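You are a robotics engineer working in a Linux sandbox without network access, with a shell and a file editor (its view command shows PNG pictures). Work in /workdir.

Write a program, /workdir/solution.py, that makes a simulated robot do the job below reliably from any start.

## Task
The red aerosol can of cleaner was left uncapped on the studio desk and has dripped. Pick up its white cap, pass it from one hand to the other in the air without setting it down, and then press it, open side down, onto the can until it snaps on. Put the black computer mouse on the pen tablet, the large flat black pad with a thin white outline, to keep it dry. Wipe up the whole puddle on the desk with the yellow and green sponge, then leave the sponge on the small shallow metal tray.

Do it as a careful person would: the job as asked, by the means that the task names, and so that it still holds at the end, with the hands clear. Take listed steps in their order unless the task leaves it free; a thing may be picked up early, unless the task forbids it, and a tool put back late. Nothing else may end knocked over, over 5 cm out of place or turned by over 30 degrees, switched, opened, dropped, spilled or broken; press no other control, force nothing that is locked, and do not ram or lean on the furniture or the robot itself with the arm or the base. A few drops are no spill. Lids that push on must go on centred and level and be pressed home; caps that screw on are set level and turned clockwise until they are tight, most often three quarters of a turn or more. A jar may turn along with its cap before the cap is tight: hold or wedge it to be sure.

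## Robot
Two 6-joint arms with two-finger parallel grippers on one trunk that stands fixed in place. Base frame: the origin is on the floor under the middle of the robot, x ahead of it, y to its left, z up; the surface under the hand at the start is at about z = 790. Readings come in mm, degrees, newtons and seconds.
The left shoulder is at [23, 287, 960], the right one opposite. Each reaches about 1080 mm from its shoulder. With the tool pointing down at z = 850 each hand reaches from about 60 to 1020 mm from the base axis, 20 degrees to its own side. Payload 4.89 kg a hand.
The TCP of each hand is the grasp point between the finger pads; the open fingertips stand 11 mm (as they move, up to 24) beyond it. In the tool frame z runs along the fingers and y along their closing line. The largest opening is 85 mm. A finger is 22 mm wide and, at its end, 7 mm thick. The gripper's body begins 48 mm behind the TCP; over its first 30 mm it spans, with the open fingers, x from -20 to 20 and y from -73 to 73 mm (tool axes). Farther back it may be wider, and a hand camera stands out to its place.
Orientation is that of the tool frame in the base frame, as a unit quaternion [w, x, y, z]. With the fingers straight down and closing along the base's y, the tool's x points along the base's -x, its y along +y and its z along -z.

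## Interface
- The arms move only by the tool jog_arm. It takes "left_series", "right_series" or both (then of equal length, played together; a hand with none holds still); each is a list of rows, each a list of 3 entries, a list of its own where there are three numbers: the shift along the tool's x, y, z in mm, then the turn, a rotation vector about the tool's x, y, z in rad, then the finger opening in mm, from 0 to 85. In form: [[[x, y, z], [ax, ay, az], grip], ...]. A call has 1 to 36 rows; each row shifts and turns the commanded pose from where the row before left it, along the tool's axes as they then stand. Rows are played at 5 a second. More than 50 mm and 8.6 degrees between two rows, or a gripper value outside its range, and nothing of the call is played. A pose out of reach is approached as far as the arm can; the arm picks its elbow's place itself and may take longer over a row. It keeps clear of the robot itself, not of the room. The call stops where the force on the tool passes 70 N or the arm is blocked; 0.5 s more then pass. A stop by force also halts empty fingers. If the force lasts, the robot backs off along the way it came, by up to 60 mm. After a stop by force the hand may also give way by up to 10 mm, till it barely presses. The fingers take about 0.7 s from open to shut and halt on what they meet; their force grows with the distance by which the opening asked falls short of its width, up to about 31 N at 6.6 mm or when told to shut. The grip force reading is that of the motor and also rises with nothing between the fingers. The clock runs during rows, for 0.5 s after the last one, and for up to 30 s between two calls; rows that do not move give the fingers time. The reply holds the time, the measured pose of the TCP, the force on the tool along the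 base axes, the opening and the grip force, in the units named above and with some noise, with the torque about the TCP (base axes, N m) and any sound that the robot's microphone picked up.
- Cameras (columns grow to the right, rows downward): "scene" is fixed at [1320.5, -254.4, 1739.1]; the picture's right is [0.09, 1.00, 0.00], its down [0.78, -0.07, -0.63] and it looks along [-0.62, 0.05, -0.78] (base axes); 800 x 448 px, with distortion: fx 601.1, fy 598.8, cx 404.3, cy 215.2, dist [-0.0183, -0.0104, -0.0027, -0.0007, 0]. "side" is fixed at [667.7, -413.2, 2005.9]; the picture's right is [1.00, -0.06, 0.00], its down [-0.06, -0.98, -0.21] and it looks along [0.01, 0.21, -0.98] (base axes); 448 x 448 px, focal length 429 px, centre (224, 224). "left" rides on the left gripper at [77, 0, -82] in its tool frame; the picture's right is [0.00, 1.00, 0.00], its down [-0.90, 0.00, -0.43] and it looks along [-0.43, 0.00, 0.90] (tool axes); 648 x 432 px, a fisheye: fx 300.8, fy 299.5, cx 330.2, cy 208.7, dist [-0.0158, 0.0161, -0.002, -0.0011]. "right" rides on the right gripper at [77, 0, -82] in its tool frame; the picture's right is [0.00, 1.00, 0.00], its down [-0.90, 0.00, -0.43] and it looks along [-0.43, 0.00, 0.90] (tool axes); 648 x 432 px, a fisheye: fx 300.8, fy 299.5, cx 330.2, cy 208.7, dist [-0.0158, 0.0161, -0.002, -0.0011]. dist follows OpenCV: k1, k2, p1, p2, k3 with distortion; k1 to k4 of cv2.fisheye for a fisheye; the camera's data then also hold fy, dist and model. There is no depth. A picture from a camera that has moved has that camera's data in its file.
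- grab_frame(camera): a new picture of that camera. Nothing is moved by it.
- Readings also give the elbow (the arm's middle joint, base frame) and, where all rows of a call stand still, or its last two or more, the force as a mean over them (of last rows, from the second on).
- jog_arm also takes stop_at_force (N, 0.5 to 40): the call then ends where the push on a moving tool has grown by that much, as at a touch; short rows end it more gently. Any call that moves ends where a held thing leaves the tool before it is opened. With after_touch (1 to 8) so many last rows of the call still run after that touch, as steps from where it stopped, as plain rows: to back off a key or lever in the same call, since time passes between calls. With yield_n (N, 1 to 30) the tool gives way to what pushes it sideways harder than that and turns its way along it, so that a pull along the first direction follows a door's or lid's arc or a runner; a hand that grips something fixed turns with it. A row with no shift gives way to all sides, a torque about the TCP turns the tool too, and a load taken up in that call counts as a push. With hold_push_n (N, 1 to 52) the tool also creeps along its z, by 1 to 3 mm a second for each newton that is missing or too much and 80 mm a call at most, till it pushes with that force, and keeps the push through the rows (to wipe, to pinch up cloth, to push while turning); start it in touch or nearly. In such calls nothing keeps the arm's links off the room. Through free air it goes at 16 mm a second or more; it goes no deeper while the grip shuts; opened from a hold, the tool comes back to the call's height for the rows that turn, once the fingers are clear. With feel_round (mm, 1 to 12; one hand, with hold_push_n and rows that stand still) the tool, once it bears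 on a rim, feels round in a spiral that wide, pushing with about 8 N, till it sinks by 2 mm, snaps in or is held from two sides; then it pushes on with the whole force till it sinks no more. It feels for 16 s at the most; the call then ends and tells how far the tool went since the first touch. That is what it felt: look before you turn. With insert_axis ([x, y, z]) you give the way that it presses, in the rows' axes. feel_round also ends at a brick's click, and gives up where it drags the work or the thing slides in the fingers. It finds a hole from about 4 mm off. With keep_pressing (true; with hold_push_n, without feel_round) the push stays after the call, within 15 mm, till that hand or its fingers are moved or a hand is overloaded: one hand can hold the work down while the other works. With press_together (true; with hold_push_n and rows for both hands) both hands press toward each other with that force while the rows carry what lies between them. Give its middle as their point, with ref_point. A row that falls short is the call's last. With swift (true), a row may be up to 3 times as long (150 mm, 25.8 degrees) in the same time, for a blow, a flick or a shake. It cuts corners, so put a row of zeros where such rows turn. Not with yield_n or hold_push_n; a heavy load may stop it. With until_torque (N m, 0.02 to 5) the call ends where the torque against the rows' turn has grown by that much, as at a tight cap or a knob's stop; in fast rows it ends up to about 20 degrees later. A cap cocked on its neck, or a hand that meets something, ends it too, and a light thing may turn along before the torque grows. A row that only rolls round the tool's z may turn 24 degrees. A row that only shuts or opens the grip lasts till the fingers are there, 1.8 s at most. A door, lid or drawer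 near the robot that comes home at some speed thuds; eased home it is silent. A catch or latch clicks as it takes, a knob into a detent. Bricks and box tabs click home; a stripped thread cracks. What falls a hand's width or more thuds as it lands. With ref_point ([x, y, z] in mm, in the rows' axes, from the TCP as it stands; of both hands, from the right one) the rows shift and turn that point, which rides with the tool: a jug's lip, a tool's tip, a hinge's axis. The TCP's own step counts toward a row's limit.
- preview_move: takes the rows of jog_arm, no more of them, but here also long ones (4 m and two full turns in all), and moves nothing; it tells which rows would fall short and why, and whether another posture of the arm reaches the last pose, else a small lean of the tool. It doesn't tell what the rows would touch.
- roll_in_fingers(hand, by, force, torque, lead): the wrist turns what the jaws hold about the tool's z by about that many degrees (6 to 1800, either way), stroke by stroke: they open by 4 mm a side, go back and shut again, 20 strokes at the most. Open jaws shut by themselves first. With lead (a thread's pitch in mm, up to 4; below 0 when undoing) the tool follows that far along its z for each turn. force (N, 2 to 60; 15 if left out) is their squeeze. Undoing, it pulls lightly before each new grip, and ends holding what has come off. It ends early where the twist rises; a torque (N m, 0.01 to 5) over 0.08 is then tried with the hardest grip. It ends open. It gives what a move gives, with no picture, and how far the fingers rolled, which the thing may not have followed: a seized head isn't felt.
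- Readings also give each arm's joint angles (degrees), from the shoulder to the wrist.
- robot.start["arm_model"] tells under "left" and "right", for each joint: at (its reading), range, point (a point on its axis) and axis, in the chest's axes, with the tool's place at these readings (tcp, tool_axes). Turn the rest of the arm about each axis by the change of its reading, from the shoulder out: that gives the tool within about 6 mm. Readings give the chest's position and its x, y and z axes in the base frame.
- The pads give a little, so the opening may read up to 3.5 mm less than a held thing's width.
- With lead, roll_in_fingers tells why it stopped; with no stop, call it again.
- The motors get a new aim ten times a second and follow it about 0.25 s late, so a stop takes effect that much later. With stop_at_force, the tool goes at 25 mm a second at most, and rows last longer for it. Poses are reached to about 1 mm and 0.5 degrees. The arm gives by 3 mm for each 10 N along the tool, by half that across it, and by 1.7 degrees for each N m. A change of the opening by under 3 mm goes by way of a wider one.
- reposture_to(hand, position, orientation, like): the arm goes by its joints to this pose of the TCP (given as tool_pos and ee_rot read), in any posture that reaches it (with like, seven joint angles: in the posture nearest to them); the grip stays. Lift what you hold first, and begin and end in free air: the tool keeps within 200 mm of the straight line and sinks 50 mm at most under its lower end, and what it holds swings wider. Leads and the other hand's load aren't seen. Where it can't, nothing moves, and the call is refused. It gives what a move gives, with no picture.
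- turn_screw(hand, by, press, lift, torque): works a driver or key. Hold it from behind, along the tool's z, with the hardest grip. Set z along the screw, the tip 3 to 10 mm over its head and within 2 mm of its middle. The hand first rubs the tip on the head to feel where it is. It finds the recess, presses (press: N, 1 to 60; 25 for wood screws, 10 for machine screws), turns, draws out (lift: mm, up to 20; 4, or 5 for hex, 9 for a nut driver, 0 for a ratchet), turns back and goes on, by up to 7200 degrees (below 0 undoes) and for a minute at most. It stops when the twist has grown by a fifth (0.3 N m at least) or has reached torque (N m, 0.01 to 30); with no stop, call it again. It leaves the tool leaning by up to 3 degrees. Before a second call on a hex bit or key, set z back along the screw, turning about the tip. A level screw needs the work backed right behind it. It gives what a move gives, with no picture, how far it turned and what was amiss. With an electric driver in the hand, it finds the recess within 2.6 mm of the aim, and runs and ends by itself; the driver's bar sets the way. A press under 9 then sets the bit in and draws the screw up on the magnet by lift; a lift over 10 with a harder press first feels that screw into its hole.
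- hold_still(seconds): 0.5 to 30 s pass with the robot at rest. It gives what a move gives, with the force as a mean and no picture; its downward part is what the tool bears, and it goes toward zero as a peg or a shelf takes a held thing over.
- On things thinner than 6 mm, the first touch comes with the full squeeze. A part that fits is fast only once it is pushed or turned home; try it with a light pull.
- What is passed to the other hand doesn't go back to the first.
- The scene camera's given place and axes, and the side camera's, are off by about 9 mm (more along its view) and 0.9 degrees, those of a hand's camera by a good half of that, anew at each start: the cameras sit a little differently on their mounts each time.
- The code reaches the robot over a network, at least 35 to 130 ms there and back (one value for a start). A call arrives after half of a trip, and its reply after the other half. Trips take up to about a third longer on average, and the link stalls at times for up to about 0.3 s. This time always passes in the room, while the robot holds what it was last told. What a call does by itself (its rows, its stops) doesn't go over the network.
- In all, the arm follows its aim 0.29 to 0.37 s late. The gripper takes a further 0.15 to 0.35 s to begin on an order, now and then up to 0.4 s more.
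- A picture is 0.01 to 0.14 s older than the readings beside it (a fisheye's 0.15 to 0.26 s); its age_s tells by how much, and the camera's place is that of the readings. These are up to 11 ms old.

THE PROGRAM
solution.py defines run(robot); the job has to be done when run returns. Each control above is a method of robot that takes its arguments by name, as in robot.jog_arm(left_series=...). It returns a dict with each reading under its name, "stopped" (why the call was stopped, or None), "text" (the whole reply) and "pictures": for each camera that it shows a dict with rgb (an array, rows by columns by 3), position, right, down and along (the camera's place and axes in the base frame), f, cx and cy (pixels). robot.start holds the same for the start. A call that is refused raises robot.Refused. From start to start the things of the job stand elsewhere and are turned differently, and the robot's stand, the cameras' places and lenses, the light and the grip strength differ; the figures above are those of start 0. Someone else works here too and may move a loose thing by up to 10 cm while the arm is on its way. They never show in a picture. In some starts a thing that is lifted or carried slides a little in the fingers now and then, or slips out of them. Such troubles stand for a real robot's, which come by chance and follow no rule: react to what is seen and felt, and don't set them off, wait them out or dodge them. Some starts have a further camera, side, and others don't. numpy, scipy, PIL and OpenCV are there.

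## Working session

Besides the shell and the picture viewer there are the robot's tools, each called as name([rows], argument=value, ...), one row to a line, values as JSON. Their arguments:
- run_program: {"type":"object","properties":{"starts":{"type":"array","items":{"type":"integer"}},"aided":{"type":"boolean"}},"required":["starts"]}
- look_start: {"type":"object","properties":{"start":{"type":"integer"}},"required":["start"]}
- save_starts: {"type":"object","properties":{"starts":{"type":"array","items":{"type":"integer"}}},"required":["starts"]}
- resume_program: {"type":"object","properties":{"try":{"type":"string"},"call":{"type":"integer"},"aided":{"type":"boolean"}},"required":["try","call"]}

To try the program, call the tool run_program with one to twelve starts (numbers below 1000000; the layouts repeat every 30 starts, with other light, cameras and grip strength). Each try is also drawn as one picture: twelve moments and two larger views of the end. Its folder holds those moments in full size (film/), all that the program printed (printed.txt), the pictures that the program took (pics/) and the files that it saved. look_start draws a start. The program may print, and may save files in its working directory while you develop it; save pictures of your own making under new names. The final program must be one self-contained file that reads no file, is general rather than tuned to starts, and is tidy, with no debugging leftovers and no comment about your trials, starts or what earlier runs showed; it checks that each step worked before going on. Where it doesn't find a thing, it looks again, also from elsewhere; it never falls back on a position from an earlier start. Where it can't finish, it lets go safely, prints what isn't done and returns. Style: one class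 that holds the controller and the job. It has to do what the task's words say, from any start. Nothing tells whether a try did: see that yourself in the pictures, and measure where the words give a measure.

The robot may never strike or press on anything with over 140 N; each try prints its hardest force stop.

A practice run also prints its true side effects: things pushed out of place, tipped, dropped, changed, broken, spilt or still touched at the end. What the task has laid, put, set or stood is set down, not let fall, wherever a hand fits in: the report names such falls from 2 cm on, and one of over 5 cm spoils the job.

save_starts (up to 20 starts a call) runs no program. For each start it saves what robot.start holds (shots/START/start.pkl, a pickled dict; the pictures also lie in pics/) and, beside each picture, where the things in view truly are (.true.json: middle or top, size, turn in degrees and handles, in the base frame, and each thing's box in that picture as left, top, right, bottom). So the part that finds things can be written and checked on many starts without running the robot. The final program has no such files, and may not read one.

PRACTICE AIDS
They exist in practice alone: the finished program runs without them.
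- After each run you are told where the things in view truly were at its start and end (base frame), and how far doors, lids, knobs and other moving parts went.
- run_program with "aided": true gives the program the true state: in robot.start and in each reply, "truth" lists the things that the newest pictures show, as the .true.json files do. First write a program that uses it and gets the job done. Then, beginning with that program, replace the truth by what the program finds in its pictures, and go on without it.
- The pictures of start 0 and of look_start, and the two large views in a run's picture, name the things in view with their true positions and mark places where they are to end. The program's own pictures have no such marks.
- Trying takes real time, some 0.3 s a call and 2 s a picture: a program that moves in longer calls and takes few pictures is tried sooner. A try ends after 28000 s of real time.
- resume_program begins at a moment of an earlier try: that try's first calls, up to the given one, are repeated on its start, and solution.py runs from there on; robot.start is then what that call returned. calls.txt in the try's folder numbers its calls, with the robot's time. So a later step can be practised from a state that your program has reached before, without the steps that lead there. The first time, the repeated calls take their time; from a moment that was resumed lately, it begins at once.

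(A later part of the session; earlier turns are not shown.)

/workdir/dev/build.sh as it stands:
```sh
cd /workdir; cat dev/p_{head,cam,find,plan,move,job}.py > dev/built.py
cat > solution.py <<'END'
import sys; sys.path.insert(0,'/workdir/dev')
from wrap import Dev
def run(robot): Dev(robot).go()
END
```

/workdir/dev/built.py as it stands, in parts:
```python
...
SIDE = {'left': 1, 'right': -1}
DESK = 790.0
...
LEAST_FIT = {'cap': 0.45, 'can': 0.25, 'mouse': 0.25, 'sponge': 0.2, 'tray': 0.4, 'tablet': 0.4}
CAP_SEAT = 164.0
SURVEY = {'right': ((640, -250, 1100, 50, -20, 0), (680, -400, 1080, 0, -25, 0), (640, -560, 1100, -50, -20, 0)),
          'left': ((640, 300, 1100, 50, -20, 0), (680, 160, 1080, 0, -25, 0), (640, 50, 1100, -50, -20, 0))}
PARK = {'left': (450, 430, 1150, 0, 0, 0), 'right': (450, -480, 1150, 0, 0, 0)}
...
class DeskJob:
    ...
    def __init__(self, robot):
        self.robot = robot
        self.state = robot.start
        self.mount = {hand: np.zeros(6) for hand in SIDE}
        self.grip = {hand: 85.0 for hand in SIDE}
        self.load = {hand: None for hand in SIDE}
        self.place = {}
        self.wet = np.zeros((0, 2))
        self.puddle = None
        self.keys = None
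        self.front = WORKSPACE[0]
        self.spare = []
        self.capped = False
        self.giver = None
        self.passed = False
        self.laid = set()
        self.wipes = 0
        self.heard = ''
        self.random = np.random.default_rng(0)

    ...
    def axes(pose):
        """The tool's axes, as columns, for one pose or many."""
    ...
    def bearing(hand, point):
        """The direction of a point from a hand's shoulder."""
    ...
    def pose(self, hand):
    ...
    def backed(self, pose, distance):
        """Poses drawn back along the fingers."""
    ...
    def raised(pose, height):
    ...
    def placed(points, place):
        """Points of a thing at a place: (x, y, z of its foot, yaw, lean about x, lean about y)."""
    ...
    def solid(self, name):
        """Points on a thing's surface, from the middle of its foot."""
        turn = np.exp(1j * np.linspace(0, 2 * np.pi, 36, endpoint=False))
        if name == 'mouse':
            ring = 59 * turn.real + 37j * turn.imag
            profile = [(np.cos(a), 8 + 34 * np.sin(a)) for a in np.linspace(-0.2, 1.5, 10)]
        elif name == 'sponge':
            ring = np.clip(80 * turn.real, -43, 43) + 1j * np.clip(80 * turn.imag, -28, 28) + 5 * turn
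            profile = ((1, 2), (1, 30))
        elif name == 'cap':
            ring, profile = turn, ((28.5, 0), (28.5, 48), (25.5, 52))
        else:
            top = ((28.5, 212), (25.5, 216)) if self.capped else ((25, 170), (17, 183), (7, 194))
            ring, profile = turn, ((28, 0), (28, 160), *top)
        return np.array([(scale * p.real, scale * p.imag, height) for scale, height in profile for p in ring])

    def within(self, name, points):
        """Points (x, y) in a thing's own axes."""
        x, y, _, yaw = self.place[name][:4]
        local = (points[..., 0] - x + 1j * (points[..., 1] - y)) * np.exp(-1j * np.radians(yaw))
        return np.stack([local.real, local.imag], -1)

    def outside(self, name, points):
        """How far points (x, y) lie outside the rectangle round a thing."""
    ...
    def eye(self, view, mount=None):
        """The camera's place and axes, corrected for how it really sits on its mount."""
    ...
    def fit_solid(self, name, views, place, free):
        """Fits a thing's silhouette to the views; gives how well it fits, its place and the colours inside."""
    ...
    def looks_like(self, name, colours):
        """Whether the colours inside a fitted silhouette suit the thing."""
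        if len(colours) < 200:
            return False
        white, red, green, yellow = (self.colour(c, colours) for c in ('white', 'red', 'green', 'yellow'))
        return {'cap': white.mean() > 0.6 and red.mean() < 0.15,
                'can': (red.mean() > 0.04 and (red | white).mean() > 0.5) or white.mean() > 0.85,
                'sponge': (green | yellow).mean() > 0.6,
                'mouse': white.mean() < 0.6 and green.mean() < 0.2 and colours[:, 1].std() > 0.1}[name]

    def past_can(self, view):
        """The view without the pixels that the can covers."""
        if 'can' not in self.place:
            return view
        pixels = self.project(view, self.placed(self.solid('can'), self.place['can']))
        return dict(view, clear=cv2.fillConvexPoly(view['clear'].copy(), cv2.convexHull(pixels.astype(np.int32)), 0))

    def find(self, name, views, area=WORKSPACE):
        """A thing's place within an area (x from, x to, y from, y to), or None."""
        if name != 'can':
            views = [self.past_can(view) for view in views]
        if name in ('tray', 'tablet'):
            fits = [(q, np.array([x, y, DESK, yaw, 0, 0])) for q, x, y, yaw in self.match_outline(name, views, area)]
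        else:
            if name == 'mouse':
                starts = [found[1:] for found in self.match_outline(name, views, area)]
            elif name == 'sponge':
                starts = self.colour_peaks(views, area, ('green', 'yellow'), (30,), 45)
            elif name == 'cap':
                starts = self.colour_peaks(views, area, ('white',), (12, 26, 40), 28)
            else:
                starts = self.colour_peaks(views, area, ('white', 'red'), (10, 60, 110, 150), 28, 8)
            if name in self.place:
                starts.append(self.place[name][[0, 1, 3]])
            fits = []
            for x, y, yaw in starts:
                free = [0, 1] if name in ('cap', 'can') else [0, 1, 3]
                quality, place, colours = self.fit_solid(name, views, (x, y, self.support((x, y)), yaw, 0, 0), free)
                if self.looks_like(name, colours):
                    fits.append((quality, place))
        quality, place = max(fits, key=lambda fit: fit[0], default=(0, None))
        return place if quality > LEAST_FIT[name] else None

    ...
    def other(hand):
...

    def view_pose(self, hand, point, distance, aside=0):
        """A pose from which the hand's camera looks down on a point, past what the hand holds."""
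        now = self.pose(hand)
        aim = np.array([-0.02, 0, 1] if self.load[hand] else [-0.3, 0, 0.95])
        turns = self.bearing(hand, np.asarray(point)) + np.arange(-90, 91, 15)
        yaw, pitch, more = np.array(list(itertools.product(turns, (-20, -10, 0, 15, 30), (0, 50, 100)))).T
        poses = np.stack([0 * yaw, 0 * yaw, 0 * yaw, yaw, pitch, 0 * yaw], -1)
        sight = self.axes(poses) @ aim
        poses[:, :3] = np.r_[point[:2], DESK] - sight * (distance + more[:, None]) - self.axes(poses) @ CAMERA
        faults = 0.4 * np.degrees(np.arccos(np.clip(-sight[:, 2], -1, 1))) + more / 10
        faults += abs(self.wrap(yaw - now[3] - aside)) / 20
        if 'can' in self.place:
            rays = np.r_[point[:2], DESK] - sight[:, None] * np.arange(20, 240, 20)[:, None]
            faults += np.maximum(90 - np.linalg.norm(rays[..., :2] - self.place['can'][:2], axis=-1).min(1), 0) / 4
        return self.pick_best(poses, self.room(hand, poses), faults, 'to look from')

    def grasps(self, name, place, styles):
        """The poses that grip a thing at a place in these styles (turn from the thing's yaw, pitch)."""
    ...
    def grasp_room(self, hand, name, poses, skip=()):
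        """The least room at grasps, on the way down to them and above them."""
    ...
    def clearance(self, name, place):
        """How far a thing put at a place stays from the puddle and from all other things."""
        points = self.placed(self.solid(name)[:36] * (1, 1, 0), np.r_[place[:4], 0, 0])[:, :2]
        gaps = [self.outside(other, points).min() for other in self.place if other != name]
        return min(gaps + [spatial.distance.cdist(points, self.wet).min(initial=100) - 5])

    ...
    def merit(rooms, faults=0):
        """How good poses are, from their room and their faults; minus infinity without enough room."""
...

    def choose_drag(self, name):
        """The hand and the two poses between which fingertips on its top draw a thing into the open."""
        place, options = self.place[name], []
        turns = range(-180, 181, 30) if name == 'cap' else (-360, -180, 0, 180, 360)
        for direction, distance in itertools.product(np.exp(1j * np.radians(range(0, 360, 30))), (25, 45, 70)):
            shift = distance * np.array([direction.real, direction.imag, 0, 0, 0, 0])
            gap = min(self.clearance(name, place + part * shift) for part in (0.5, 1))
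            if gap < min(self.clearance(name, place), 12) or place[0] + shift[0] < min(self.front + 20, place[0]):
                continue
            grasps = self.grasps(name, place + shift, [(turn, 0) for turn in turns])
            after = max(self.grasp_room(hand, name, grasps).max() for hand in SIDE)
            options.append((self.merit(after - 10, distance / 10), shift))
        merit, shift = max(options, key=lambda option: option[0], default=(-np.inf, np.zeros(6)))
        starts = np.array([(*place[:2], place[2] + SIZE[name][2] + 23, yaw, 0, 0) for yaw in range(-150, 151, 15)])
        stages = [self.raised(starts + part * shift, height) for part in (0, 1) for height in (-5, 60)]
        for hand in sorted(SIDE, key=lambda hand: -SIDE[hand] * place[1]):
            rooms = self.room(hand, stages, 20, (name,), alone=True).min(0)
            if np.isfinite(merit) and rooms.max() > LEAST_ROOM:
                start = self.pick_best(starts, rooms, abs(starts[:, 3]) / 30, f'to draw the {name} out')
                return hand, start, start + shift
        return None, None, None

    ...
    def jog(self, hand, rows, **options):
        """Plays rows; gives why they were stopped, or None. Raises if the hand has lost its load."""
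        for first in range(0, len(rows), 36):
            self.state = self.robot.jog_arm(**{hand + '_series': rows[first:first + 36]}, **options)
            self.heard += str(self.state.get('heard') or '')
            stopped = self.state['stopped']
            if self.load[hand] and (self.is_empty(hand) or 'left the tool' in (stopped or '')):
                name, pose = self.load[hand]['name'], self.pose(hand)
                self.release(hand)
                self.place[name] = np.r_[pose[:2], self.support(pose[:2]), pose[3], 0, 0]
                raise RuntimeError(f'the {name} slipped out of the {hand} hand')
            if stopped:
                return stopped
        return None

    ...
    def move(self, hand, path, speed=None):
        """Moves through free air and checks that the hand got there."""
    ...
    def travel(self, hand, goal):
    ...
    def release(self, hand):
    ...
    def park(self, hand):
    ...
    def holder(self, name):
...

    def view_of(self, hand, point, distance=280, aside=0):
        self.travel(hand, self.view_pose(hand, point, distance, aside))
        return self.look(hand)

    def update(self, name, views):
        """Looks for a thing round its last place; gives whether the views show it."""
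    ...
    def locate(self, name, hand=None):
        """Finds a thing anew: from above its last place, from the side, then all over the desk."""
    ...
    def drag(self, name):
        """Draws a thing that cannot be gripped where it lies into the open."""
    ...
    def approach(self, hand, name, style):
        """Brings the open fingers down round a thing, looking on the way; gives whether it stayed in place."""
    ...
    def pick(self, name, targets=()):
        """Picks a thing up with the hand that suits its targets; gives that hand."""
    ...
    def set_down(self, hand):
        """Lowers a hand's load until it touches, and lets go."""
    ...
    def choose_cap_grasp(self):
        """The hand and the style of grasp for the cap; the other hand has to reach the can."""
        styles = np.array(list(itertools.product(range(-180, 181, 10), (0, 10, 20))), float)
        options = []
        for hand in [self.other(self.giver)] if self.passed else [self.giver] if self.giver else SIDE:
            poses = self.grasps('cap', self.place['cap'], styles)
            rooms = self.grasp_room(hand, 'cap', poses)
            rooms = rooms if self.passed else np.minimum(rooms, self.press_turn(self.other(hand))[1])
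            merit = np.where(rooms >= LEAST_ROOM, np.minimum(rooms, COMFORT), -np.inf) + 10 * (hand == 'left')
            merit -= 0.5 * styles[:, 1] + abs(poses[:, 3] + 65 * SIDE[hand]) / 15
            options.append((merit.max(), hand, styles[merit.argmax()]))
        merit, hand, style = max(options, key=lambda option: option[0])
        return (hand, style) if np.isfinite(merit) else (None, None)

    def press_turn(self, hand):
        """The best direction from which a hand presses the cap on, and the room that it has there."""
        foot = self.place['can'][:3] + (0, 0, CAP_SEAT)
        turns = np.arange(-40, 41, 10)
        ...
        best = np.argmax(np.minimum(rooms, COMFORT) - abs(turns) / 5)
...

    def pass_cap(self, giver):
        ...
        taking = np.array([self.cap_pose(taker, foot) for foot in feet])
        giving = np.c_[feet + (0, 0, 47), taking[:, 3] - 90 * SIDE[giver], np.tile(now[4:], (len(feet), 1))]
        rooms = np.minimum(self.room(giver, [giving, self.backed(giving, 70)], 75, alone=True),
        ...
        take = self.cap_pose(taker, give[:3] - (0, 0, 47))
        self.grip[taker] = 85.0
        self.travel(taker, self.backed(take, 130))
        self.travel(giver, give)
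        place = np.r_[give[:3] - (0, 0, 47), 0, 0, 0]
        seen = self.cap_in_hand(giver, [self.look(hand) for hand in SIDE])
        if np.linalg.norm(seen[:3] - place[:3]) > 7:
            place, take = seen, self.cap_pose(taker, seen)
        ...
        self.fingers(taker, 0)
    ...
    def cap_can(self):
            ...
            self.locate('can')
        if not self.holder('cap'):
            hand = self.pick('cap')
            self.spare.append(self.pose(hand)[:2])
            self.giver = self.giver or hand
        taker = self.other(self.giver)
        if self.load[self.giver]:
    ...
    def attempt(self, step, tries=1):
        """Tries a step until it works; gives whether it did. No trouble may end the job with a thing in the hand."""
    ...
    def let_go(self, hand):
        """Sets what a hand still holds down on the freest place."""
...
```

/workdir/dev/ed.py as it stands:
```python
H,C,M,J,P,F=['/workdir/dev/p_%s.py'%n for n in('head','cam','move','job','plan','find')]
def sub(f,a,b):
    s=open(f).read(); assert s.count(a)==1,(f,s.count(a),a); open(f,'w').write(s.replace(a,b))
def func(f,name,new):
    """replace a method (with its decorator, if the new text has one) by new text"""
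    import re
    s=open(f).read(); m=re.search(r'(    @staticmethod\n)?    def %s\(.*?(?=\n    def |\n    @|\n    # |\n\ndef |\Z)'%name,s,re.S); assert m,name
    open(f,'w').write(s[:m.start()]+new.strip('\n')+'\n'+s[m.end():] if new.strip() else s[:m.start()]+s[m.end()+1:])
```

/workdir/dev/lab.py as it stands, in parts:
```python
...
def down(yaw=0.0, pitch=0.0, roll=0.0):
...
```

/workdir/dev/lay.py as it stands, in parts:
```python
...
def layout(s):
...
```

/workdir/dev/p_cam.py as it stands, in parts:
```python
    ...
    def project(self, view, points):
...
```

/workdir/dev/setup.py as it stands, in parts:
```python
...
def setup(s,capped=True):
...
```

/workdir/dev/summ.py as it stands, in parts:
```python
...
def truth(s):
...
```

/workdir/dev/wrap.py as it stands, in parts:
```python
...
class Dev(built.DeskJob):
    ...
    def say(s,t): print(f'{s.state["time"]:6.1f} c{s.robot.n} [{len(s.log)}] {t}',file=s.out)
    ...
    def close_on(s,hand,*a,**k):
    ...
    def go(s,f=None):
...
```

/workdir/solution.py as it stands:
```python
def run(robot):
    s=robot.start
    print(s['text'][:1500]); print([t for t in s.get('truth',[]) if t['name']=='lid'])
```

```bash
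cd /workdir; cat > dev/e1.py <<'E'
from ed import *
sub(H,"""        return np.array([(scale * p.real, scale * p.imag, height) for scale, height in profile for p in ring])
""","""        points = np.array([(scale * p.real, scale * p.imag, height) for scale, height in profile for p in ring])
        if name == 'cap' and self.tilt:
            points = Rotation.from_euler('y', self.tilt, degrees=True).apply(points - (0, 0, 26))
            points[:, 2] -= points[:, 2].min()
        return points
""")
sub(H,'''        """Points on a thing's surface, from the middle of its foot."""''','''        """Points on a thing's surface, from the middle of its foot; a lying cap's closed end is toward x."""''')
sub(H,"        self.capped = False\n","        self.tilt = 0\n        self.capped = False\n")
sub(P,"""        if name == 'cap':
            return self.raised(poses, 47)
""","""        if name == 'cap':
            return self.backed(self.raised(poses, 28), 5) if self.tilt else self.raised(poses, CAP_GRIP)
""")
sub(H,"CAP_SEAT = 164.0\n","CAP_SEAT = 164.0\nCAP_GRIP = 41.0\n")
sub(P,"self.solid(name)[:36] * (1, 1, 0)","self.solid(name)[:72] * (1, 1, 0)")
s=open(J).read().replace("(0, 0, 47)","(0, 0, CAP_GRIP)"); open(J,'w').write(s)
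sub(P,"    def choose_drag(self, name):",'''    def choose_tip(self, hands):
        """The hand, the style of grasp and the last pose with which a fallen cap gets a quarter turn toward upright."""
        spots = [np.array([x + dx, y + dy, DESK, 0]) for x, y in self.spare for dx in (0, 30, 60)
                 for dy in range(-90, 91, 30)]
        spots = sorted(spots, key=lambda spot: -self.clearance('cap', spot))[:6]
        faults = np.array([[max(40 - self.clearance('cap', spot), 0) / 2] for spot in spots])
        options = []
        for hand, pitch in itertools.product(hands, (-60, -45, -30, -20, 20, 30, 45, 60)):
            turns = range(-180, 181, 20) if self.tilt == 180 else (-180, 180) if pitch > 0 else (-360, 0, 360)
            styles = [(turn, pitch) for turn in turns]
            first = self.merit(self.grasp_room(hand, 'cap', self.grasps('cap', self.place['cap'], styles)))
            styles_after = [(yaw, pitch - 90 * np.sign(pitch)) for yaw in range(-160, 161, 20)]
            ends = np.array([self.grasps('cap', spot, styles_after) for spot in spots])
            last = self.merit(self.grasp_room(hand, 'cap', ends), faults)
            options.append((first.max() + last.max(), hand, styles[first.argmax()], ends.reshape(-1, 6)[last.argmax()]))
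        return max(options, key=lambda option: option[0])

    def choose_drag(self, name):''')
E
python3 dev/e1.py; bash dev/build.sh; cat > dev/t_tip.py <<'E'
from setup import *
import collections
rng=np.random.default_rng(1); C=collections.Counter(); t=time.time()
for s in range(30):
    j,o=setup(s,False); l=j.place['cap'].copy()
    for k in range(4):
        while True:
            p=l+np.r_[rng.uniform(-25,150),rng.uniform(-150,200),0,rng.uniform(-180,180),0,0]
            j.tilt=int(rng.choice([90,90,90,180]))
            if j.clearance('cap',p)>0 or (j.outside('can',p)>30 and j.outside('sponge',p)>30 and j.outside('mouse',p)>30 and j.outside('tray',p)>30): break
        j.place['cap']=p
        r=[j.choose_tip([h]) for h in ('left','right')]
        ok=[np.isfinite(x[0]) for x in r]
        C[j.tilt,'n']+=1; C[j.tilt,'left']+=ok[0]; C[j.tilt,'right']+=ok[1]; C[j.tilt,'any']+=any(ok)
        if s<6: print(s,j.tilt,(p-l)[:2].round(),p[3].round(),[(round(x[0]),x[2],(x[3]-l).round().tolist()) if np.isfinite(x[0]) else None for x in r])
print(C,time.time()-t)
E
cd dev; python3 t_tip.py
```

```text
Traceback (most recent call last):
  File "/workdir/dev/t_tip.py", line 5, in <module>
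    j,o=setup(s,False); l=j.place['cap'].copy()
        ~~~~~^^^^^^^^^
  File "/workdir/dev/setup.py", line 5, in setup
    l=o['cap'][:2]; j.keys=l+(231,-72); j.spare=[l]
      ~^^^^^^^
KeyError: 'cap'
```

```bash
cd /workdir/dev; cat off.py; python3 -c "
from off import *
for s in range(30): print(s,list(layout(s)))" | grep -v "'cap'"
```

```text
import sys,pickle,time,types,os,glob,json; sys.path.insert(0,'/workdir/dev')
import numpy as np, cv2
np.set_printoptions(suppress=True, precision=2, linewidth=200)
from scipy.spatial.transform import Rotation
from mont import mont
from lay import layout
def module(parts=None):
    src=''.join(open(f'/workdir/dev/p_{p}.py').read() for p in (parts or ['head','cam','find','plan','move','job']) if os.path.exists(f'/workdir/dev/p_{p}.py'))
    open('/workdir/dev/built.py','w').write(src)
    import built; return built
B=module()
def job(start): return B.DeskJob(types.SimpleNamespace(start=start))
def survey(s,run='008'):
    L=pickle.load(open(f'/workdir/runs/{run}_start{s}/log.pkl','rb'))
    j=job(L[0]['r']); V=[]
    for e in L:
        if e['cam'] not in('left','right'): V.append(None); continue
        j.state=e['r']; V.append(j.make_view(e['cam'],e['pic']))
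    f=f'/tmp/mount{run}_{s}.pkl'
    if os.path.exists(f): j.mount=pickle.load(open(f,'rb')); [j.mask(v) for v in V if v]
    else:
        t=time.time(); j.calibrate([v for v in V if v]); pickle.dump(j.mount,open(f,'wb')); print(s,j.mount,time.time()-t)
    return j,V,L
def shot(s):
    st=pickle.load(open(f'/workdir/shots/{s}/start.pkl','rb')); j=job(st)
    return j,[j.make_view(h,st['pictures'][h]) for h in('left','right')]
def fused(j,V,area,z,step,steep=50):
    g=j.grid(area,z,step); A=0;W=0
    for v in V:
        o,w=j.top_view(v,'rgb',g,steep); A=A+o*w[...,None]; W=W+w
    return (A/np.maximum(W,1e-3)[...,None]).astype(np.uint8)[...,::-1].copy()
def gam(im,g=.6): return (255*(im/255.)**g).astype(np.uint8)
0 []
1 []
2 []
3 []
4 []
5 []
6 []
7 []
8 []
9 []
10 []
11 []
12 []
13 []
14 []
15 []
16 []
17 []
18 []
19 []
20 []
21 []
22 []
23 []
24 []
25 []
26 []
27 []
28 []
29 []
```

```bash
cd /workdir; cat dev/lay.py | head -20; python3 dev/t_tip.py
```

```text
import sys; sys.path.insert(0,'dev')
from summ import truth
import numpy as np
def layout(s):
    T=truth(s); o={}
    for k,n in dict(cap='lid',can='oven cleaner can',mouse='computer mouse',sponge='bench sponge',tray='parts tray',tablet='pen tablet').items():
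        if n not in T: continue
        t=T[n]; a=t.get('yaw')
        if k=='sponge':
            c=np.array(t['corners'])[:,:2]; e=[c[1]-c[0],c[2]-c[1]]; e=max(e,key=np.linalg.norm); a=np.degrees(np.arctan2(e[1],e[0]))
        if k=='mouse': a+=90
        o[k]=np.array([*t['centre'][:2],(a+90)%180-90])
    return o
if __name__=='__main__':
  for s in range(30):
    o=layout(s); l=np.r_[o['cap'][:2],0]
    print(s,o['cap'][:2].astype(int),*[k[:3]+str((o[k]-l).round().astype(int).tolist()).replace(' ','') for k in o if k!='cap'],
      'R:',*[int(np.hypot(*(o[k][:2]-[60,-420]))) for k in('mouse','sponge')],'az',*[int(np.degrees(np.arctan2(*(o[k][:2]-[60,-420])[::-1]))) for k in('mouse','sponge')],'L:',int(np.hypot(*(o['tray'][:2]-[60,420]))))
0 180 [ 65. 183.] -218.0 [(57, (60, -45), [1.0, 3.0, 32.0, -10.0, 45.0, 0.0]), (57, (100, -45), [1.0, 3.0, 32.0, -10.0, 45.0, 0.0])]
0 180 [30. -2.] 28.0 [(57, (-180, -45), [1.0, 3.0, 32.0, -10.0, 45.0, 0.0]), (57, (-160, -45), [1.0, 3.0, 32.0, -10.0, 45.0, 0.0])]
0 180 [47. 42.] -260.0 [(57, (80, -45), [1.0, 3.0, 32.0, -10.0, 45.0, 0.0]), (53, (140, -45), [1.0, 3.0, 32.0, -10.0, 45.0, 0.0])]
0 180 [ 69. -35.] 14.0 [(57, (-40, 45), [-3.0, -1.0, 32.0, -70.0, -45.0, 0.0]), (57, (-140, -45), [1.0, 3.0, 32.0, -10.0, 45.0, 0.0])]
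1 90 [28.  9.] -222.0 [(57, (180, 45), [-3.0, -1.0, 32.0, -70.0, -45.0, 0.0]), (57, (360, -45), [-1.0, 3.0, 32.0, 10.0, 45.0, 0.0])]
1 90 [ 11. -58.] 0.0 [None, None]
1 90 [24. 20.] 83.0 [(51, (-180, 45), [-3.0, -1.0, 32.0, -70.0, -45.0, 0.0]), (51, (-180, 45), [-2.0, -3.0, 32.0, -30.0, -45.0, 0.0])]
1 90 [  3. 189.] -84.0 [(56, (180, 45), [-3.0, -1.0, 32.0, -70.0, -45.0, 0.0]), (56, (180, 45), [-2.0, -3.0, 32.0, -30.0, -45.0, 0.0])]
2 90 [ 84. 122.] -49.0 [None, None]
2 180 [ 136. -136.] -80.0 [(44, (40, 45), [-3.0, -1.0, 32.0, -70.0, -45.0, 0.0]), (44, (40, 45), [-2.0, -3.0, 32.0, -30.0, -45.0, 0.0])]
2 90 [-14.  74.] 37.0 [(56, (0, -45), [1.0, 3.0, 32.0, -10.0, 45.0, 0.0]), (46, (0, -45), [1.0, 3.0, 32.0, -10.0, 45.0, 0.0])]
2 90 [ 79. -59.] 32.0 [None, None]
3 90 [ 64. 114.] -217.0 [(36, (180, 45), [-3.0, 29.0, 32.0, -70.0, -45.0, 0.0]), (36, (180, 45), [-2.0, 33.0, 32.0, 210.0, -45.0, 0.0])]
3 90 [115. -83.] -241.0 [None, None]
3 90 [  23. -148.] -38.0 [None, (41, (180, 45), [-2.0, 33.0, 32.0, 210.0, -45.0, 0.0])]
3 180 [ 1. 19.] 52.0 [(53, (-120, 45), [-3.0, 29.0, 32.0, -70.0, -45.0, 0.0]), (53, (80, -45), [-1.0, 33.0, 32.0, 10.0, 45.0, 0.0])]
4 90 [  78. -141.] -28.0 [None, (41, (0, -45), [1.0, 3.0, 32.0, -10.0, 45.0, 0.0])]
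4 90 [ 18. 119.] -194.0 [(57, (180, 45), [-3.0, -1.0, 32.0, -70.0, -45.0, 0.0]), (57, (360, -45), [1.0, 3.0, 32.0, -10.0, 45.0, 0.0])]
4 90 [ 120. -128.] 27.0 [None, None]
4 90 [ 41. -39.] -21.0 [None, None]
5 90 [  6. -11.] -268.0 [None, (45, (360, -60), [-2.0, 2.0, 32.0, 50.0, 30.0, 0.0])]
5 90 [  49. -113.] -42.0 [None, (52, (180, 45), [-3.0, 2.0, 32.0, 230.0, -45.0, 0.0])]
5 90 [ 42. 104.] -35.0 [None, None]
5 90 [127.  71.] 22.0 [None, None]
Counter({(90, 'n'): 87, (90, 'any'): 52, (90, 'right'): np.int64(49), (90, 'left'): np.int64(43), (180, 'n'): 33, (180, 'left'): np.int64(33), (180, 'right'): np.int64(33), (180, 'any'): 33}) 188.3092999458313
```

```bash
cd /workdir; cat > dev/e1.py <<'E'
from ed import *
func(P,'choose_tip','''
    def choose_tip(self, hands):
        """The hand, style of grasp and last pose that tip a fallen cap toward upright or lay it ready for that."""
        place = self.place['cap']
        spots = [np.array([x + dx, y + dy, DESK, 0]) for x, y in self.spare for dx in (0, 30, 60)
                 for dy in range(-90, 91, 30)]
        spots = sorted(spots, key=lambda spot: -self.clearance('cap', spot))[:6]
        faults = np.array([[max(30 - self.clearance('cap', spot), 0) / 2] for spot in spots])
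        pitches = [(p, p - 90 * np.sign(p)) for p in (-60, -45, -30, 30, 45, 60)] + [(p, p) for p in (-20, 0, 20)]
        options = []
        for hand, (before, after) in itertools.product(hands, pitches):
            styles = [(turn, before) for turn in (range(-360, 361, 180) if self.tilt == 90 else range(-180, 181, 20))]
            starts = self.grasps('cap', place, styles)
            ends = np.array([self.grasps('cap', spot, [(yaw, after) for yaw in range(-160, 161, 20)]) for spot in spots])
            tops = np.einsum('abij,nj->nabi', self.axes(ends), self.cap_axis(place) @ self.axes(starts))
            merit = self.merit(self.grasp_room(hand, 'cap', ends), faults) + tops @ (-15, 0, 60)
            merit += self.merit(self.grasp_room(hand, 'cap', starts))[:, None, None]
            start, spot, yaw = np.unravel_index(merit.argmax(), merit.shape)
            options.append((merit.max(), hand, styles[start], ends[spot, yaw]))
        merit, *plan = max(options, key=lambda option: option[0])
        return plan if np.isfinite(merit) else (None, None, None)
''')
sub(H,"    def within(self, name, points):",'''    def cap_axis(self, place):
        """The direction from the cap's open end to its closed one."""
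        return Rotation.from_euler('yz', (self.tilt, place[3]), degrees=True).apply((0, 0, 1))

    def within(self, name, points):''')
sub(P,'''    def view_pose(self, hand, point, distance, aside=0):
        """A pose from which the hand's camera looks down on a point, past what the hand holds."""''','''    def view_pose(self, hand, point, distance, aside, direction):
        """A pose from which the hand's camera sees a point in about this direction, past what the hand holds."""''')
sub(P,"np.clip(-sight[:, 2], -1, 1)","np.clip(sight @ direction, -1, 1)")
sub(J,"""    def view_of(self, hand, point, distance=280, aside=0):
        self.travel(hand, self.view_pose(hand, point, distance, aside))""","""    def view_of(self, hand, point, distance=280, aside=0, direction=(0, 0, -1)):
        self.travel(hand, self.view_pose(hand, point, distance, aside, direction))""")
sub(F,"    def past_can(self, view):",'''    def hollowness(self, views, place):
        """How much darker than the cap the views show its open end, and how bright its closed end."""
        axis, points = self.cap_axis(place), self.placed(self.solid('cap'), place)
        middle, total, weights = points[:36].mean(0), 0, 1
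        for view, (sign, shift) in itertools.product(views, ((1, 0), (-1, 52))):
            ray = middle + shift * axis - self.eye(view)[0]
            disc = np.concatenate([middle + shift * axis + part * (points[:36] - middle) for part in (0.3, 0.5, 0.7)])
            pixels, whole = (self.project(view, p).astype(np.float32)[None] for p in (disc, 0.8 * (points - points.mean(0)) + points.mean(0)))
            weight = max(sign * axis @ ray / np.linalg.norm(ray) - 0.15, 0)
            weight *= cv2.remap(view['clear'], pixels, None, cv2.INTER_NEAREST).min()
            end, body = (cv2.remap(view['grey'], p, None, cv2.INTER_LINEAR) for p in (pixels, whole))
            total += weight * sign * np.clip(np.percentile(body, 90) - end.mean() - 0.35, -0.3, 0.3)
            weights += weight
        return total / weights

    def find_posture(self, views):
        """Finds whether the fallen cap stands upright, lies or stands on its head; gives whether it is plain."""
        views, fits = [self.past_can(view) for view in views], []
        for self.tilt, yaw in ((0, 0), (180, 0), *((90, yaw) for yaw in range(0, 360, 45))):
            start = np.r_[self.place['cap'][:3], yaw, 0, 0]
            quality, place, _ = self.fit_solid('cap', views, start, [0, 1, 3] if self.tilt == 90 else [0, 1])
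            fits.append((quality + self.hollowness(views, place), self.tilt, place))
        quality, self.tilt, self.place['cap'] = max(fits, key=lambda fit: fit[0])
        self.fits = fits
        return quality > LEAST_FIT['cap']

    def past_can(self, view):''')
sub(J,"    def press_turn(self, hand):",'''    def examine_cap(self):
        """Finds the fallen cap and looks from three sides how it lies."""
        self.tilt = 0
        self.locate('cap')
        place = self.place['cap']
        hand = 'left' if place[1] > -100 else 'right'
        self.park(self.other(hand))
        views = []
        for turn in np.radians(self.bearing(hand, place) + np.array([-70, 0, 70])):
            views.append(self.view_of(hand, place, 280, 0, (0.7 * np.cos(turn), 0.7 * np.sin(turn), -0.7)))
        if not (self.update('cap', views) and self.find_posture(views)):
            raise RuntimeError('it is not plain how the cap lies')
        self.say('the cap ' + {0: 'stands upright', 90: 'lies on its side', 180: 'stands open side up'}[self.tilt])

    def tip_cap(self):
        """Turns the fallen cap a step toward standing open side down."""
        hand, style, end = self.choose_tip([self.other(self.giver)] if self.passed else SIDE)
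        if not hand:
            self.drag('cap')
        elif self.approach(hand, 'cap', style):
            grasp = self.pose(hand)
            self.close_on(hand, 'cap', self.place['cap'])
            self.move(hand, self.raised(grasp, 45), 12)
            self.travel(hand, self.raised(end, 40))
            self.tilt = 0
            self.set_down(hand)

    def right_cap(self):
        """Stands the cap open side down again after a fall."""
        for _ in range(6):
            self.examine_cap()
            if not self.tilt:
                self.fallen = False
                return
            self.tip_cap()
        raise RuntimeError('the cap does not stand open side down')

    def press_turn(self, hand):''')
sub(H,"        self.tilt = 0\n","        self.fallen = False\n        self.tilt = 0\n")
sub(M,"""                self.release(hand)
                self.place[name] =""","""                self.release(hand)
                self.fallen |= name == 'cap'
                self.place[name] =""")
sub(J,"""        if not self.holder('cap'):
            hand = self.pick('cap')
            self.spare.append(self.pose(hand)[:2])
            self.giver = self.giver or hand
""","""        if self.fallen:
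            if self.holder('cap'):
                self.let_go(self.holder('cap'))
            self.right_cap()
        if not self.holder('cap'):
            hand = self.pick('cap')
            self.spare = self.spare or [self.pose(hand)[:2]]
            self.giver = self.giver if self.passed else hand
""")
sub(J,"for hand in [self.other(self.giver)] if self.passed else [self.giver] if self.giver else SIDE:","for hand in [self.other(self.giver)] if self.passed else SIDE:")
sub(F,"""            if name in self.place:
                starts.append(self.place[name][[0, 1, 3]])
            fits = []
            for x, y, yaw in starts:
                free = [0, 1] if name in ('cap', 'can') else [0, 1, 3]
""","""            if name in self.place:
                starts.append(self.place[name][[0, 1, 3]])
            fits, lying = [], name == 'cap' and self.tilt == 90
            for x, y, yaw in starts:
                free = [0, 1] if name in ('cap', 'can') and not lying else [0, 1, 3]
                yaw = self.place[name][3] if lying else yaw
""")
sub(F,"'cap': white.mean() > 0.6 and red.mean() < 0.15,","'cap': white.mean() > (0.15 if self.fallen else 0.6) and red.mean() < 0.15,")
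sub(F,"return place if quality > LEAST_FIT[name] else None","return place if quality > (0.2 if name == 'cap' and self.fallen else LEAST_FIT[name]) else None")
sub(J,"""        self.grip[taker] = 85.0
        self.travel(taker, self.backed(take, 130))
        self.travel(giver, give)
""","""        self.grip[taker] = 85.0
        if np.linalg.norm(self.pose(taker)[:3] - give[:3]) < 260:
            self.park(taker)
        self.travel(giver, give)
        self.travel(taker, self.backed(take, 130))
""")
E
python3 dev/e1.py; bash dev/build.sh; cat > solution.py <<'E'
import sys; sys.path.insert(0,'/workdir/dev')
from wrap import Dev
import numpy as np
class D(Dev):
    def find_posture(s,views):
        r=super().find_posture(views)
        s.say(f"  POSTURE {r} {s.tilt} {s.place['cap']} truth {s.truth.get('lid')} "+' '.join(f'{f[0]:.2f}/{f[1]}/{f[2][3]:.0f}' for f in sorted(s.fits,key=lambda f:-f[0])[:5])); s.fits=[]
        return r
def run(robot):
    s=D(robot)
    def wrong():
        s.tilt=180; s.tip_cap()
    def wrong2():
        s.examine_cap(); s.place['cap'][3]+=180; s.tip_cap()
    def f():
        s.attempt(s.survey); s.spare=[s.place['cap'][:2].copy()]; s.fallen=True
        s.attempt(wrong); s.attempt(wrong2); s.attempt(s.cap_can,4)
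    s.go(f)
E
```

```text
(no output)
```

run_program(starts=[100,103,106], aided=true)

```text
start 100: the program ran to its end; ended at 205 s after 73 calls; force stops 0; side effects: bench sponge was laid on the spill, not wiped over it; picture: runs/027_start100/film.png
truly, at the start (base frame, mm): lid middle [530.0, -80.0, 816.0], turned -90.0 degrees; oven cleaner can middle [617.0, -72.0, 887.0], turned 6.0 degrees; computer mouse middle [472.0, 273.0, 811.0], turned 87.0 degrees; pen tablet middle [690.0, -390.0, 794.0], turned -87.0 degrees; bench sponge middle [662.0, 21.0, 806.0]; parts tray middle [504.0, -225.0, 797.0], turned -5.0 degrees; stage piano a sharp seven key middle [427.0, -279.0, 736.0], turned to -0.0 degrees (shut 0.0, open 3.0); stage piano g sharp seven key middle [427.0, -253.0, 736.0], turned to -0.0 degrees (shut 0.0, open 3.0); stage piano f sharp seven key middle [427.0, -227.0, 736.0], turned to -0.0 degrees (shut 0.0, open 3.0); stage piano d sharp seven key middle [427.0, -184.0, 736.0], turned to -0.0 degrees (shut 0.0, open 3.0); stage piano c eight key middle [400.0, -312.0, 728.0], turned to -0.0 degrees (shut 0.0, open 3.0); stage piano a seven key middle [389.0, -266.0, 728.0], turned to -0.0 degrees (shut 0.0, open 3.0); stage piano b seven key middle [390.0, -291.0, 728.0], turned to -0.0 degrees (shut 0.0, open 3.0); stage piano c sharp seven key middle [427.0, -156.0, 736.0], turned to -0.0 degrees (shut 0.0, open 3.0); stage piano g seven key middle [389.0, -240.0, 728.0], turned to -0.0 degrees (shut 0.0, open 3.0); stage piano f seven key middle [390.0, -215.0, 728.0], turned to -0.0 degrees (shut 0.0, open 3.0)
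truly, at the end (base frame, mm): lid middle [617.0, -74.0, 980.0], turned -91.0 degrees; oven cleaner can middle [617.0, -74.0, 887.0], turned 6.0 degrees; computer mouse middle [472.0, 273.0, 811.0], turned 87.0 degrees; pen tablet middle [690.0, -390.0, 794.0], turned -87.0 degrees; bench sponge middle [662.0, 21.0, 806.0]; parts tray middle [504.0, -225.0, 797.0], turned -5.0 degrees; stage piano a sharp six key middle [427.0, -114.0, 736.0], turned to -0.0 degrees (shut 0.0, open 3.0); stage piano c sharp seven key middle [427.0, -156.0, 736.0], turned to -0.0 degrees (shut 0.0, open 3.0); stage piano g sharp six key middle [427.0, -88.0, 736.0], turned to -0.0 degrees (shut 0.0, open 3.0); stage piano d sharp seven key middle [427.0, -184.0, 736.0], turned to -0.0 degrees (shut 0.0, open 3.0); stage piano f sharp six key middle [427.0, -61.0, 736.0], turned to -0.0 degrees (shut 0.0, open 3.0); stage piano f sharp seven key middle [427.0, -227.0, 736.0], turned to -0.0 degrees (shut 0.0, open 3.0); stage piano d sharp six key middle [427.0, -19.0, 736.0], turned to -0.0 degrees (shut 0.0, open 3.0); stage piano b six key middle [390.0, -126.0, 728.0], turned to -0.0 degrees (shut 0.0, open 3.0); stage piano c seven key middle [391.0, -145.0, 728.0], turned to -0.0 degrees (shut 0.0, open 3.0); stage piano a six key middle [389.0, -100.0, 728.0], turned to -0.0 degrees (shut 0.0, open 3.0)
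truly, parts that move: stage piano a sharp seven key turns from 0 (shut) to 3 (open) degrees: -0 at the start, -0 to -0 on the way, -0 at the end; stage piano g sharp seven key turns from 0 (shut) to 3 (open) degrees: -0 at the start, -0 to -0 on the way, -0 at the end; stage piano f sharp seven key turns from 0 (shut) to 3 (open) degrees: -0 at the start, -0 to -0 on the way, -0 at the end; stage piano d sharp seven key turns from 0 (shut) to 3 (open) degrees: -0 at the start, -0 to -0 on the way, -0 at the end; stage piano c eight key turns from 0 (shut) to 3 (open) degrees: -0 at the start, -0 to -0 on the way, -0 at the end; stage piano a seven key turns from 0 (shut) to 3 (open) degrees: -0 at the start, -0 to -0 on the way, -0 at the end; stage piano b seven key turns from 0 (shut) to 3 (open) degrees: -0 at the start, -0 to -0 on the way, -0 at the end; stage piano c sharp seven key turns from 0 (shut) to 3 (open) degrees: -0 at the start, -0 to -0 on the way, -0 at the end

start 103: the program ran to its end; ended at 1509 s after 480 calls; force stops 0; side effects: bench sponge was laid on the spill, not wiped over it; picture: runs/027_start103/film.png
truly, at the start (base frame, mm): lid middle [580.0, -80.0, 816.0], turned -90.0 degrees; oven cleaner can middle [696.0, -113.0, 887.0], turned -9.0 degrees; computer mouse middle [669.0, 266.0, 811.0], turned 108.0 degrees; pen tablet middle [740.0, -390.0, 794.0], turned -87.0 degrees; bench sponge middle [704.0, -14.0, 806.0]; parts tray middle [522.0, -317.0, 797.0], turned 166.0 degrees; stage piano a sharp seven key middle [477.0, -279.0, 736.0], turned to -0.0 degrees (shut 0.0, open 3.0); stage piano g sharp seven key middle [477.0, -253.0, 736.0], turned to -0.0 degrees (shut 0.0, open 3.0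); stage piano c eight key middle [450.0, -312.0, 728.0], turned to -0.0 degrees (shut 0.0, open 3.0); stage piano b seven key middle [440.0, -291.0, 728.0], turned to -0.0 degrees (shut 0.0, open 3.0); stage piano f sharp seven key middle [477.0, -227.0, 736.0], turned to -0.0 degrees (shut 0.0, open 3.0); clip launcher track five pan knob middle [902.0, -350.0, 839.0], turned to 135.0 degrees (shut 0.0, open 270.0); clip launcher track six pan knob middle [904.0, -382.0, 839.0], turned to 135.0 degrees (shut 0.0, open 270.0)
truly, at the end (base frame, mm): lid middle [581.0, -81.0, 816.0], turned -119.0 degrees; oven cleaner can middle [696.0, -113.0, 887.0], turned -9.0 degrees; computer mouse middle [669.0, 266.0, 811.0], turned 108.0 degrees; pen tablet middle [740.0, -390.0, 794.0], turned -87.0 degrees; bench sponge middle [704.0, -14.0, 806.0]; parts tray middle [522.0, -317.0, 797.0], turned 166.0 degrees; stage piano d sharp six key middle [477.0, -19.0, 736.0], turned to -0.0 degrees (shut 0.0, open 3.0); stage piano c sharp six key middle [477.0, 9.0, 736.0], turned to -0.0 degrees (shut 0.0, open 3.0); stage piano f sharp six key middle [477.0, -61.0, 736.0], turned to -0.0 degrees (shut 0.0, open 3.0); stage piano a sharp five key middle [477.0, 51.0, 736.0], turned to -0.0 degrees (shut 0.0, open 3.0); stage piano g sharp six key middle [477.0, -88.0, 736.0], turned to -0.0 degrees (shut 0.0, open 3.0); stage piano g sharp five key middle [477.0, 77.0, 736.0], turned to -0.0 degrees (shut 0.0, open 3.0); stage piano d six key middle [442.0, -5.0, 728.0], turned to -0.0 degrees (shut 0.0, open 3.0); stage piano e six key middle [441.0, -31.0, 728.0], turned to -0.0 degrees (shut 0.0, open 3.0); stage piano c six key middle [441.0, 21.0, 728.0], turned to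 -0.0 degrees (shut 0.0, open 3.0); stage piano a sharp six key middle [477.0, -114.0, 736.0], turned to -0.0 degrees (shut 0.0, open 3.0)
truly, parts that move: stage piano a sharp seven key turns from 0 (shut) to 3 (open) degrees: -0 at the start, -0 to -0 on the way, -0 at the end; stage piano g sharp seven key turns from 0 (shut) to 3 (open) degrees: -0 at the start, -0 to -0 on the way, -0 at the end; stage piano c eight key turns from 0 (shut) to 3 (open) degrees: -0 at the start, -0 to -0 on the way, -0 at the end; stage piano b seven key turns from 0 (shut) to 3 (open) degrees: -0 at the start, -0 to -0 on the way, -0 at the end; stage piano f sharp seven key turns from 0 (shut) to 3 (open) degrees: -0 at the start, -0 to -0 on the way, -0 at the end; clip launcher track five pan knob turns from 0 (shut) to 270 (open) degrees: 135 at the start, 135 to 135 on the way, 135 at the end; clip launcher track six pan knob turns from 0 (shut) to 270 (open) degrees: 135 at the start, 135 to 135 on the way, 135 at the end; clip launcher track one pan knob turns from 0 (shut) to 270 (open) degrees: 135 at the start, 135 to 135 on the way, 135 at the end

start 106: the program ran to its end; ended at 1572 s after 568 calls; force stops 0; side effects: bench sponge was laid on the spill, not wiped over it; picture: runs/027_start106/film.png
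truly, at the start (base frame, mm): lid middle [630.0, -130.0, 816.0], turned -90.0 degrees; oven cleaner can middle [771.0, -99.0, 887.0], turned -95.0 degrees; computer mouse middle [633.0, 205.0, 811.0], turned -84.0 degrees; pen tablet middle [790.0, -440.0, 794.0], turned -87.0 degrees; bench sponge middle [779.0, 2.0, 806.0]; parts tray middle [565.0, -421.0, 797.0], turned -9.0 degrees
truly, at the end (base frame, mm): lid middle [630.0, -129.0, 816.0], turned -157.0 degrees; oven cleaner can middle [771.0, -99.0, 887.0], turned -95.0 degrees; computer mouse middle [633.0, 205.0, 811.0], turned -84.0 degrees; pen tablet middle [790.0, -440.0, 794.0], turned -87.0 degrees; bench sponge middle [779.0, 2.0, 806.0]; parts tray middle [565.0, -421.0, 797.0], turned -9.0 degrees; stage piano d sharp six key middle [527.0, -69.0, 736.0], turned to -0.0 degrees (shut 0.0, open 3.0); stage piano c sharp six key middle [527.0, -41.0, 736.0], turned to -0.0 degrees (shut 0.0, open 3.0); stage piano f sharp six key middle [527.0, -111.0, 736.0], turned to -0.0 degrees (shut 0.0, open 3.0); stage piano a sharp five key middle [527.0, 1.0, 736.0], turned to -0.0 degrees (shut 0.0, open 3.0); stage piano g sharp six key middle [527.0, -138.0, 736.0], turned to -0.0 degrees (shut 0.0, open 3.0); stage piano g sharp five key middle [527.0, 27.0, 736.0], turned to -0.0 degrees (shut 0.0, open 3.0); stage piano a sharp six key middle [527.0, -164.0, 736.0], turned to -0.0 degrees (shut 0.0, open 3.0); stage piano d six key middle [492.0, -55.0, 728.0], turned to -0.0 degrees (shut 0.0, open 3.0); stage piano f sharp five key middle [527.0, 54.0, 736.0], turned to -0.0 degrees (shut 0.0, open 3.0); stage piano e six key middle [491.0, -81.0, 728.0], turned to -0.0 degrees (shut 0.0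, open 3.0)
truly, parts that move: stage piano d sharp seven key turns from 0 (shut) to 3 (open) degrees: -0 at the start, -0 to -0 on the way, -0 at the end; stage piano f sharp seven key turns from 0 (shut) to 3 (open) degrees: -0 at the start, -0 to -0 on the way, -0 at the end; stage piano c sharp seven key turns from 0 (shut) to 3 (open) degrees: -0 at the start, -0 to -0 on the way, -0 at the end; stage piano g sharp seven key turns from 0 (shut) to 3 (open) degrees: -0 at the start, -0 to -0 on the way, -0 at the end; stage piano a sharp seven key turns from 0 (shut) to 3 (open) degrees: -0 at the start, -0 to -0 on the way, -0 at the end; stage piano a sharp six key turns from 0 (shut) to 3 (open) degrees: -0 at the start, -0 to -0 on the way, -0 at the end; workstation b six key turns from 0 (shut) to 3 (open) degrees: -0 at the start, -0 to -0 on the way, -0 at the end; stage piano g sharp six key turns from 0 (shut) to 3 (open) degrees: -0 at the start, -0 to -0 on the way, -0 at the end
```

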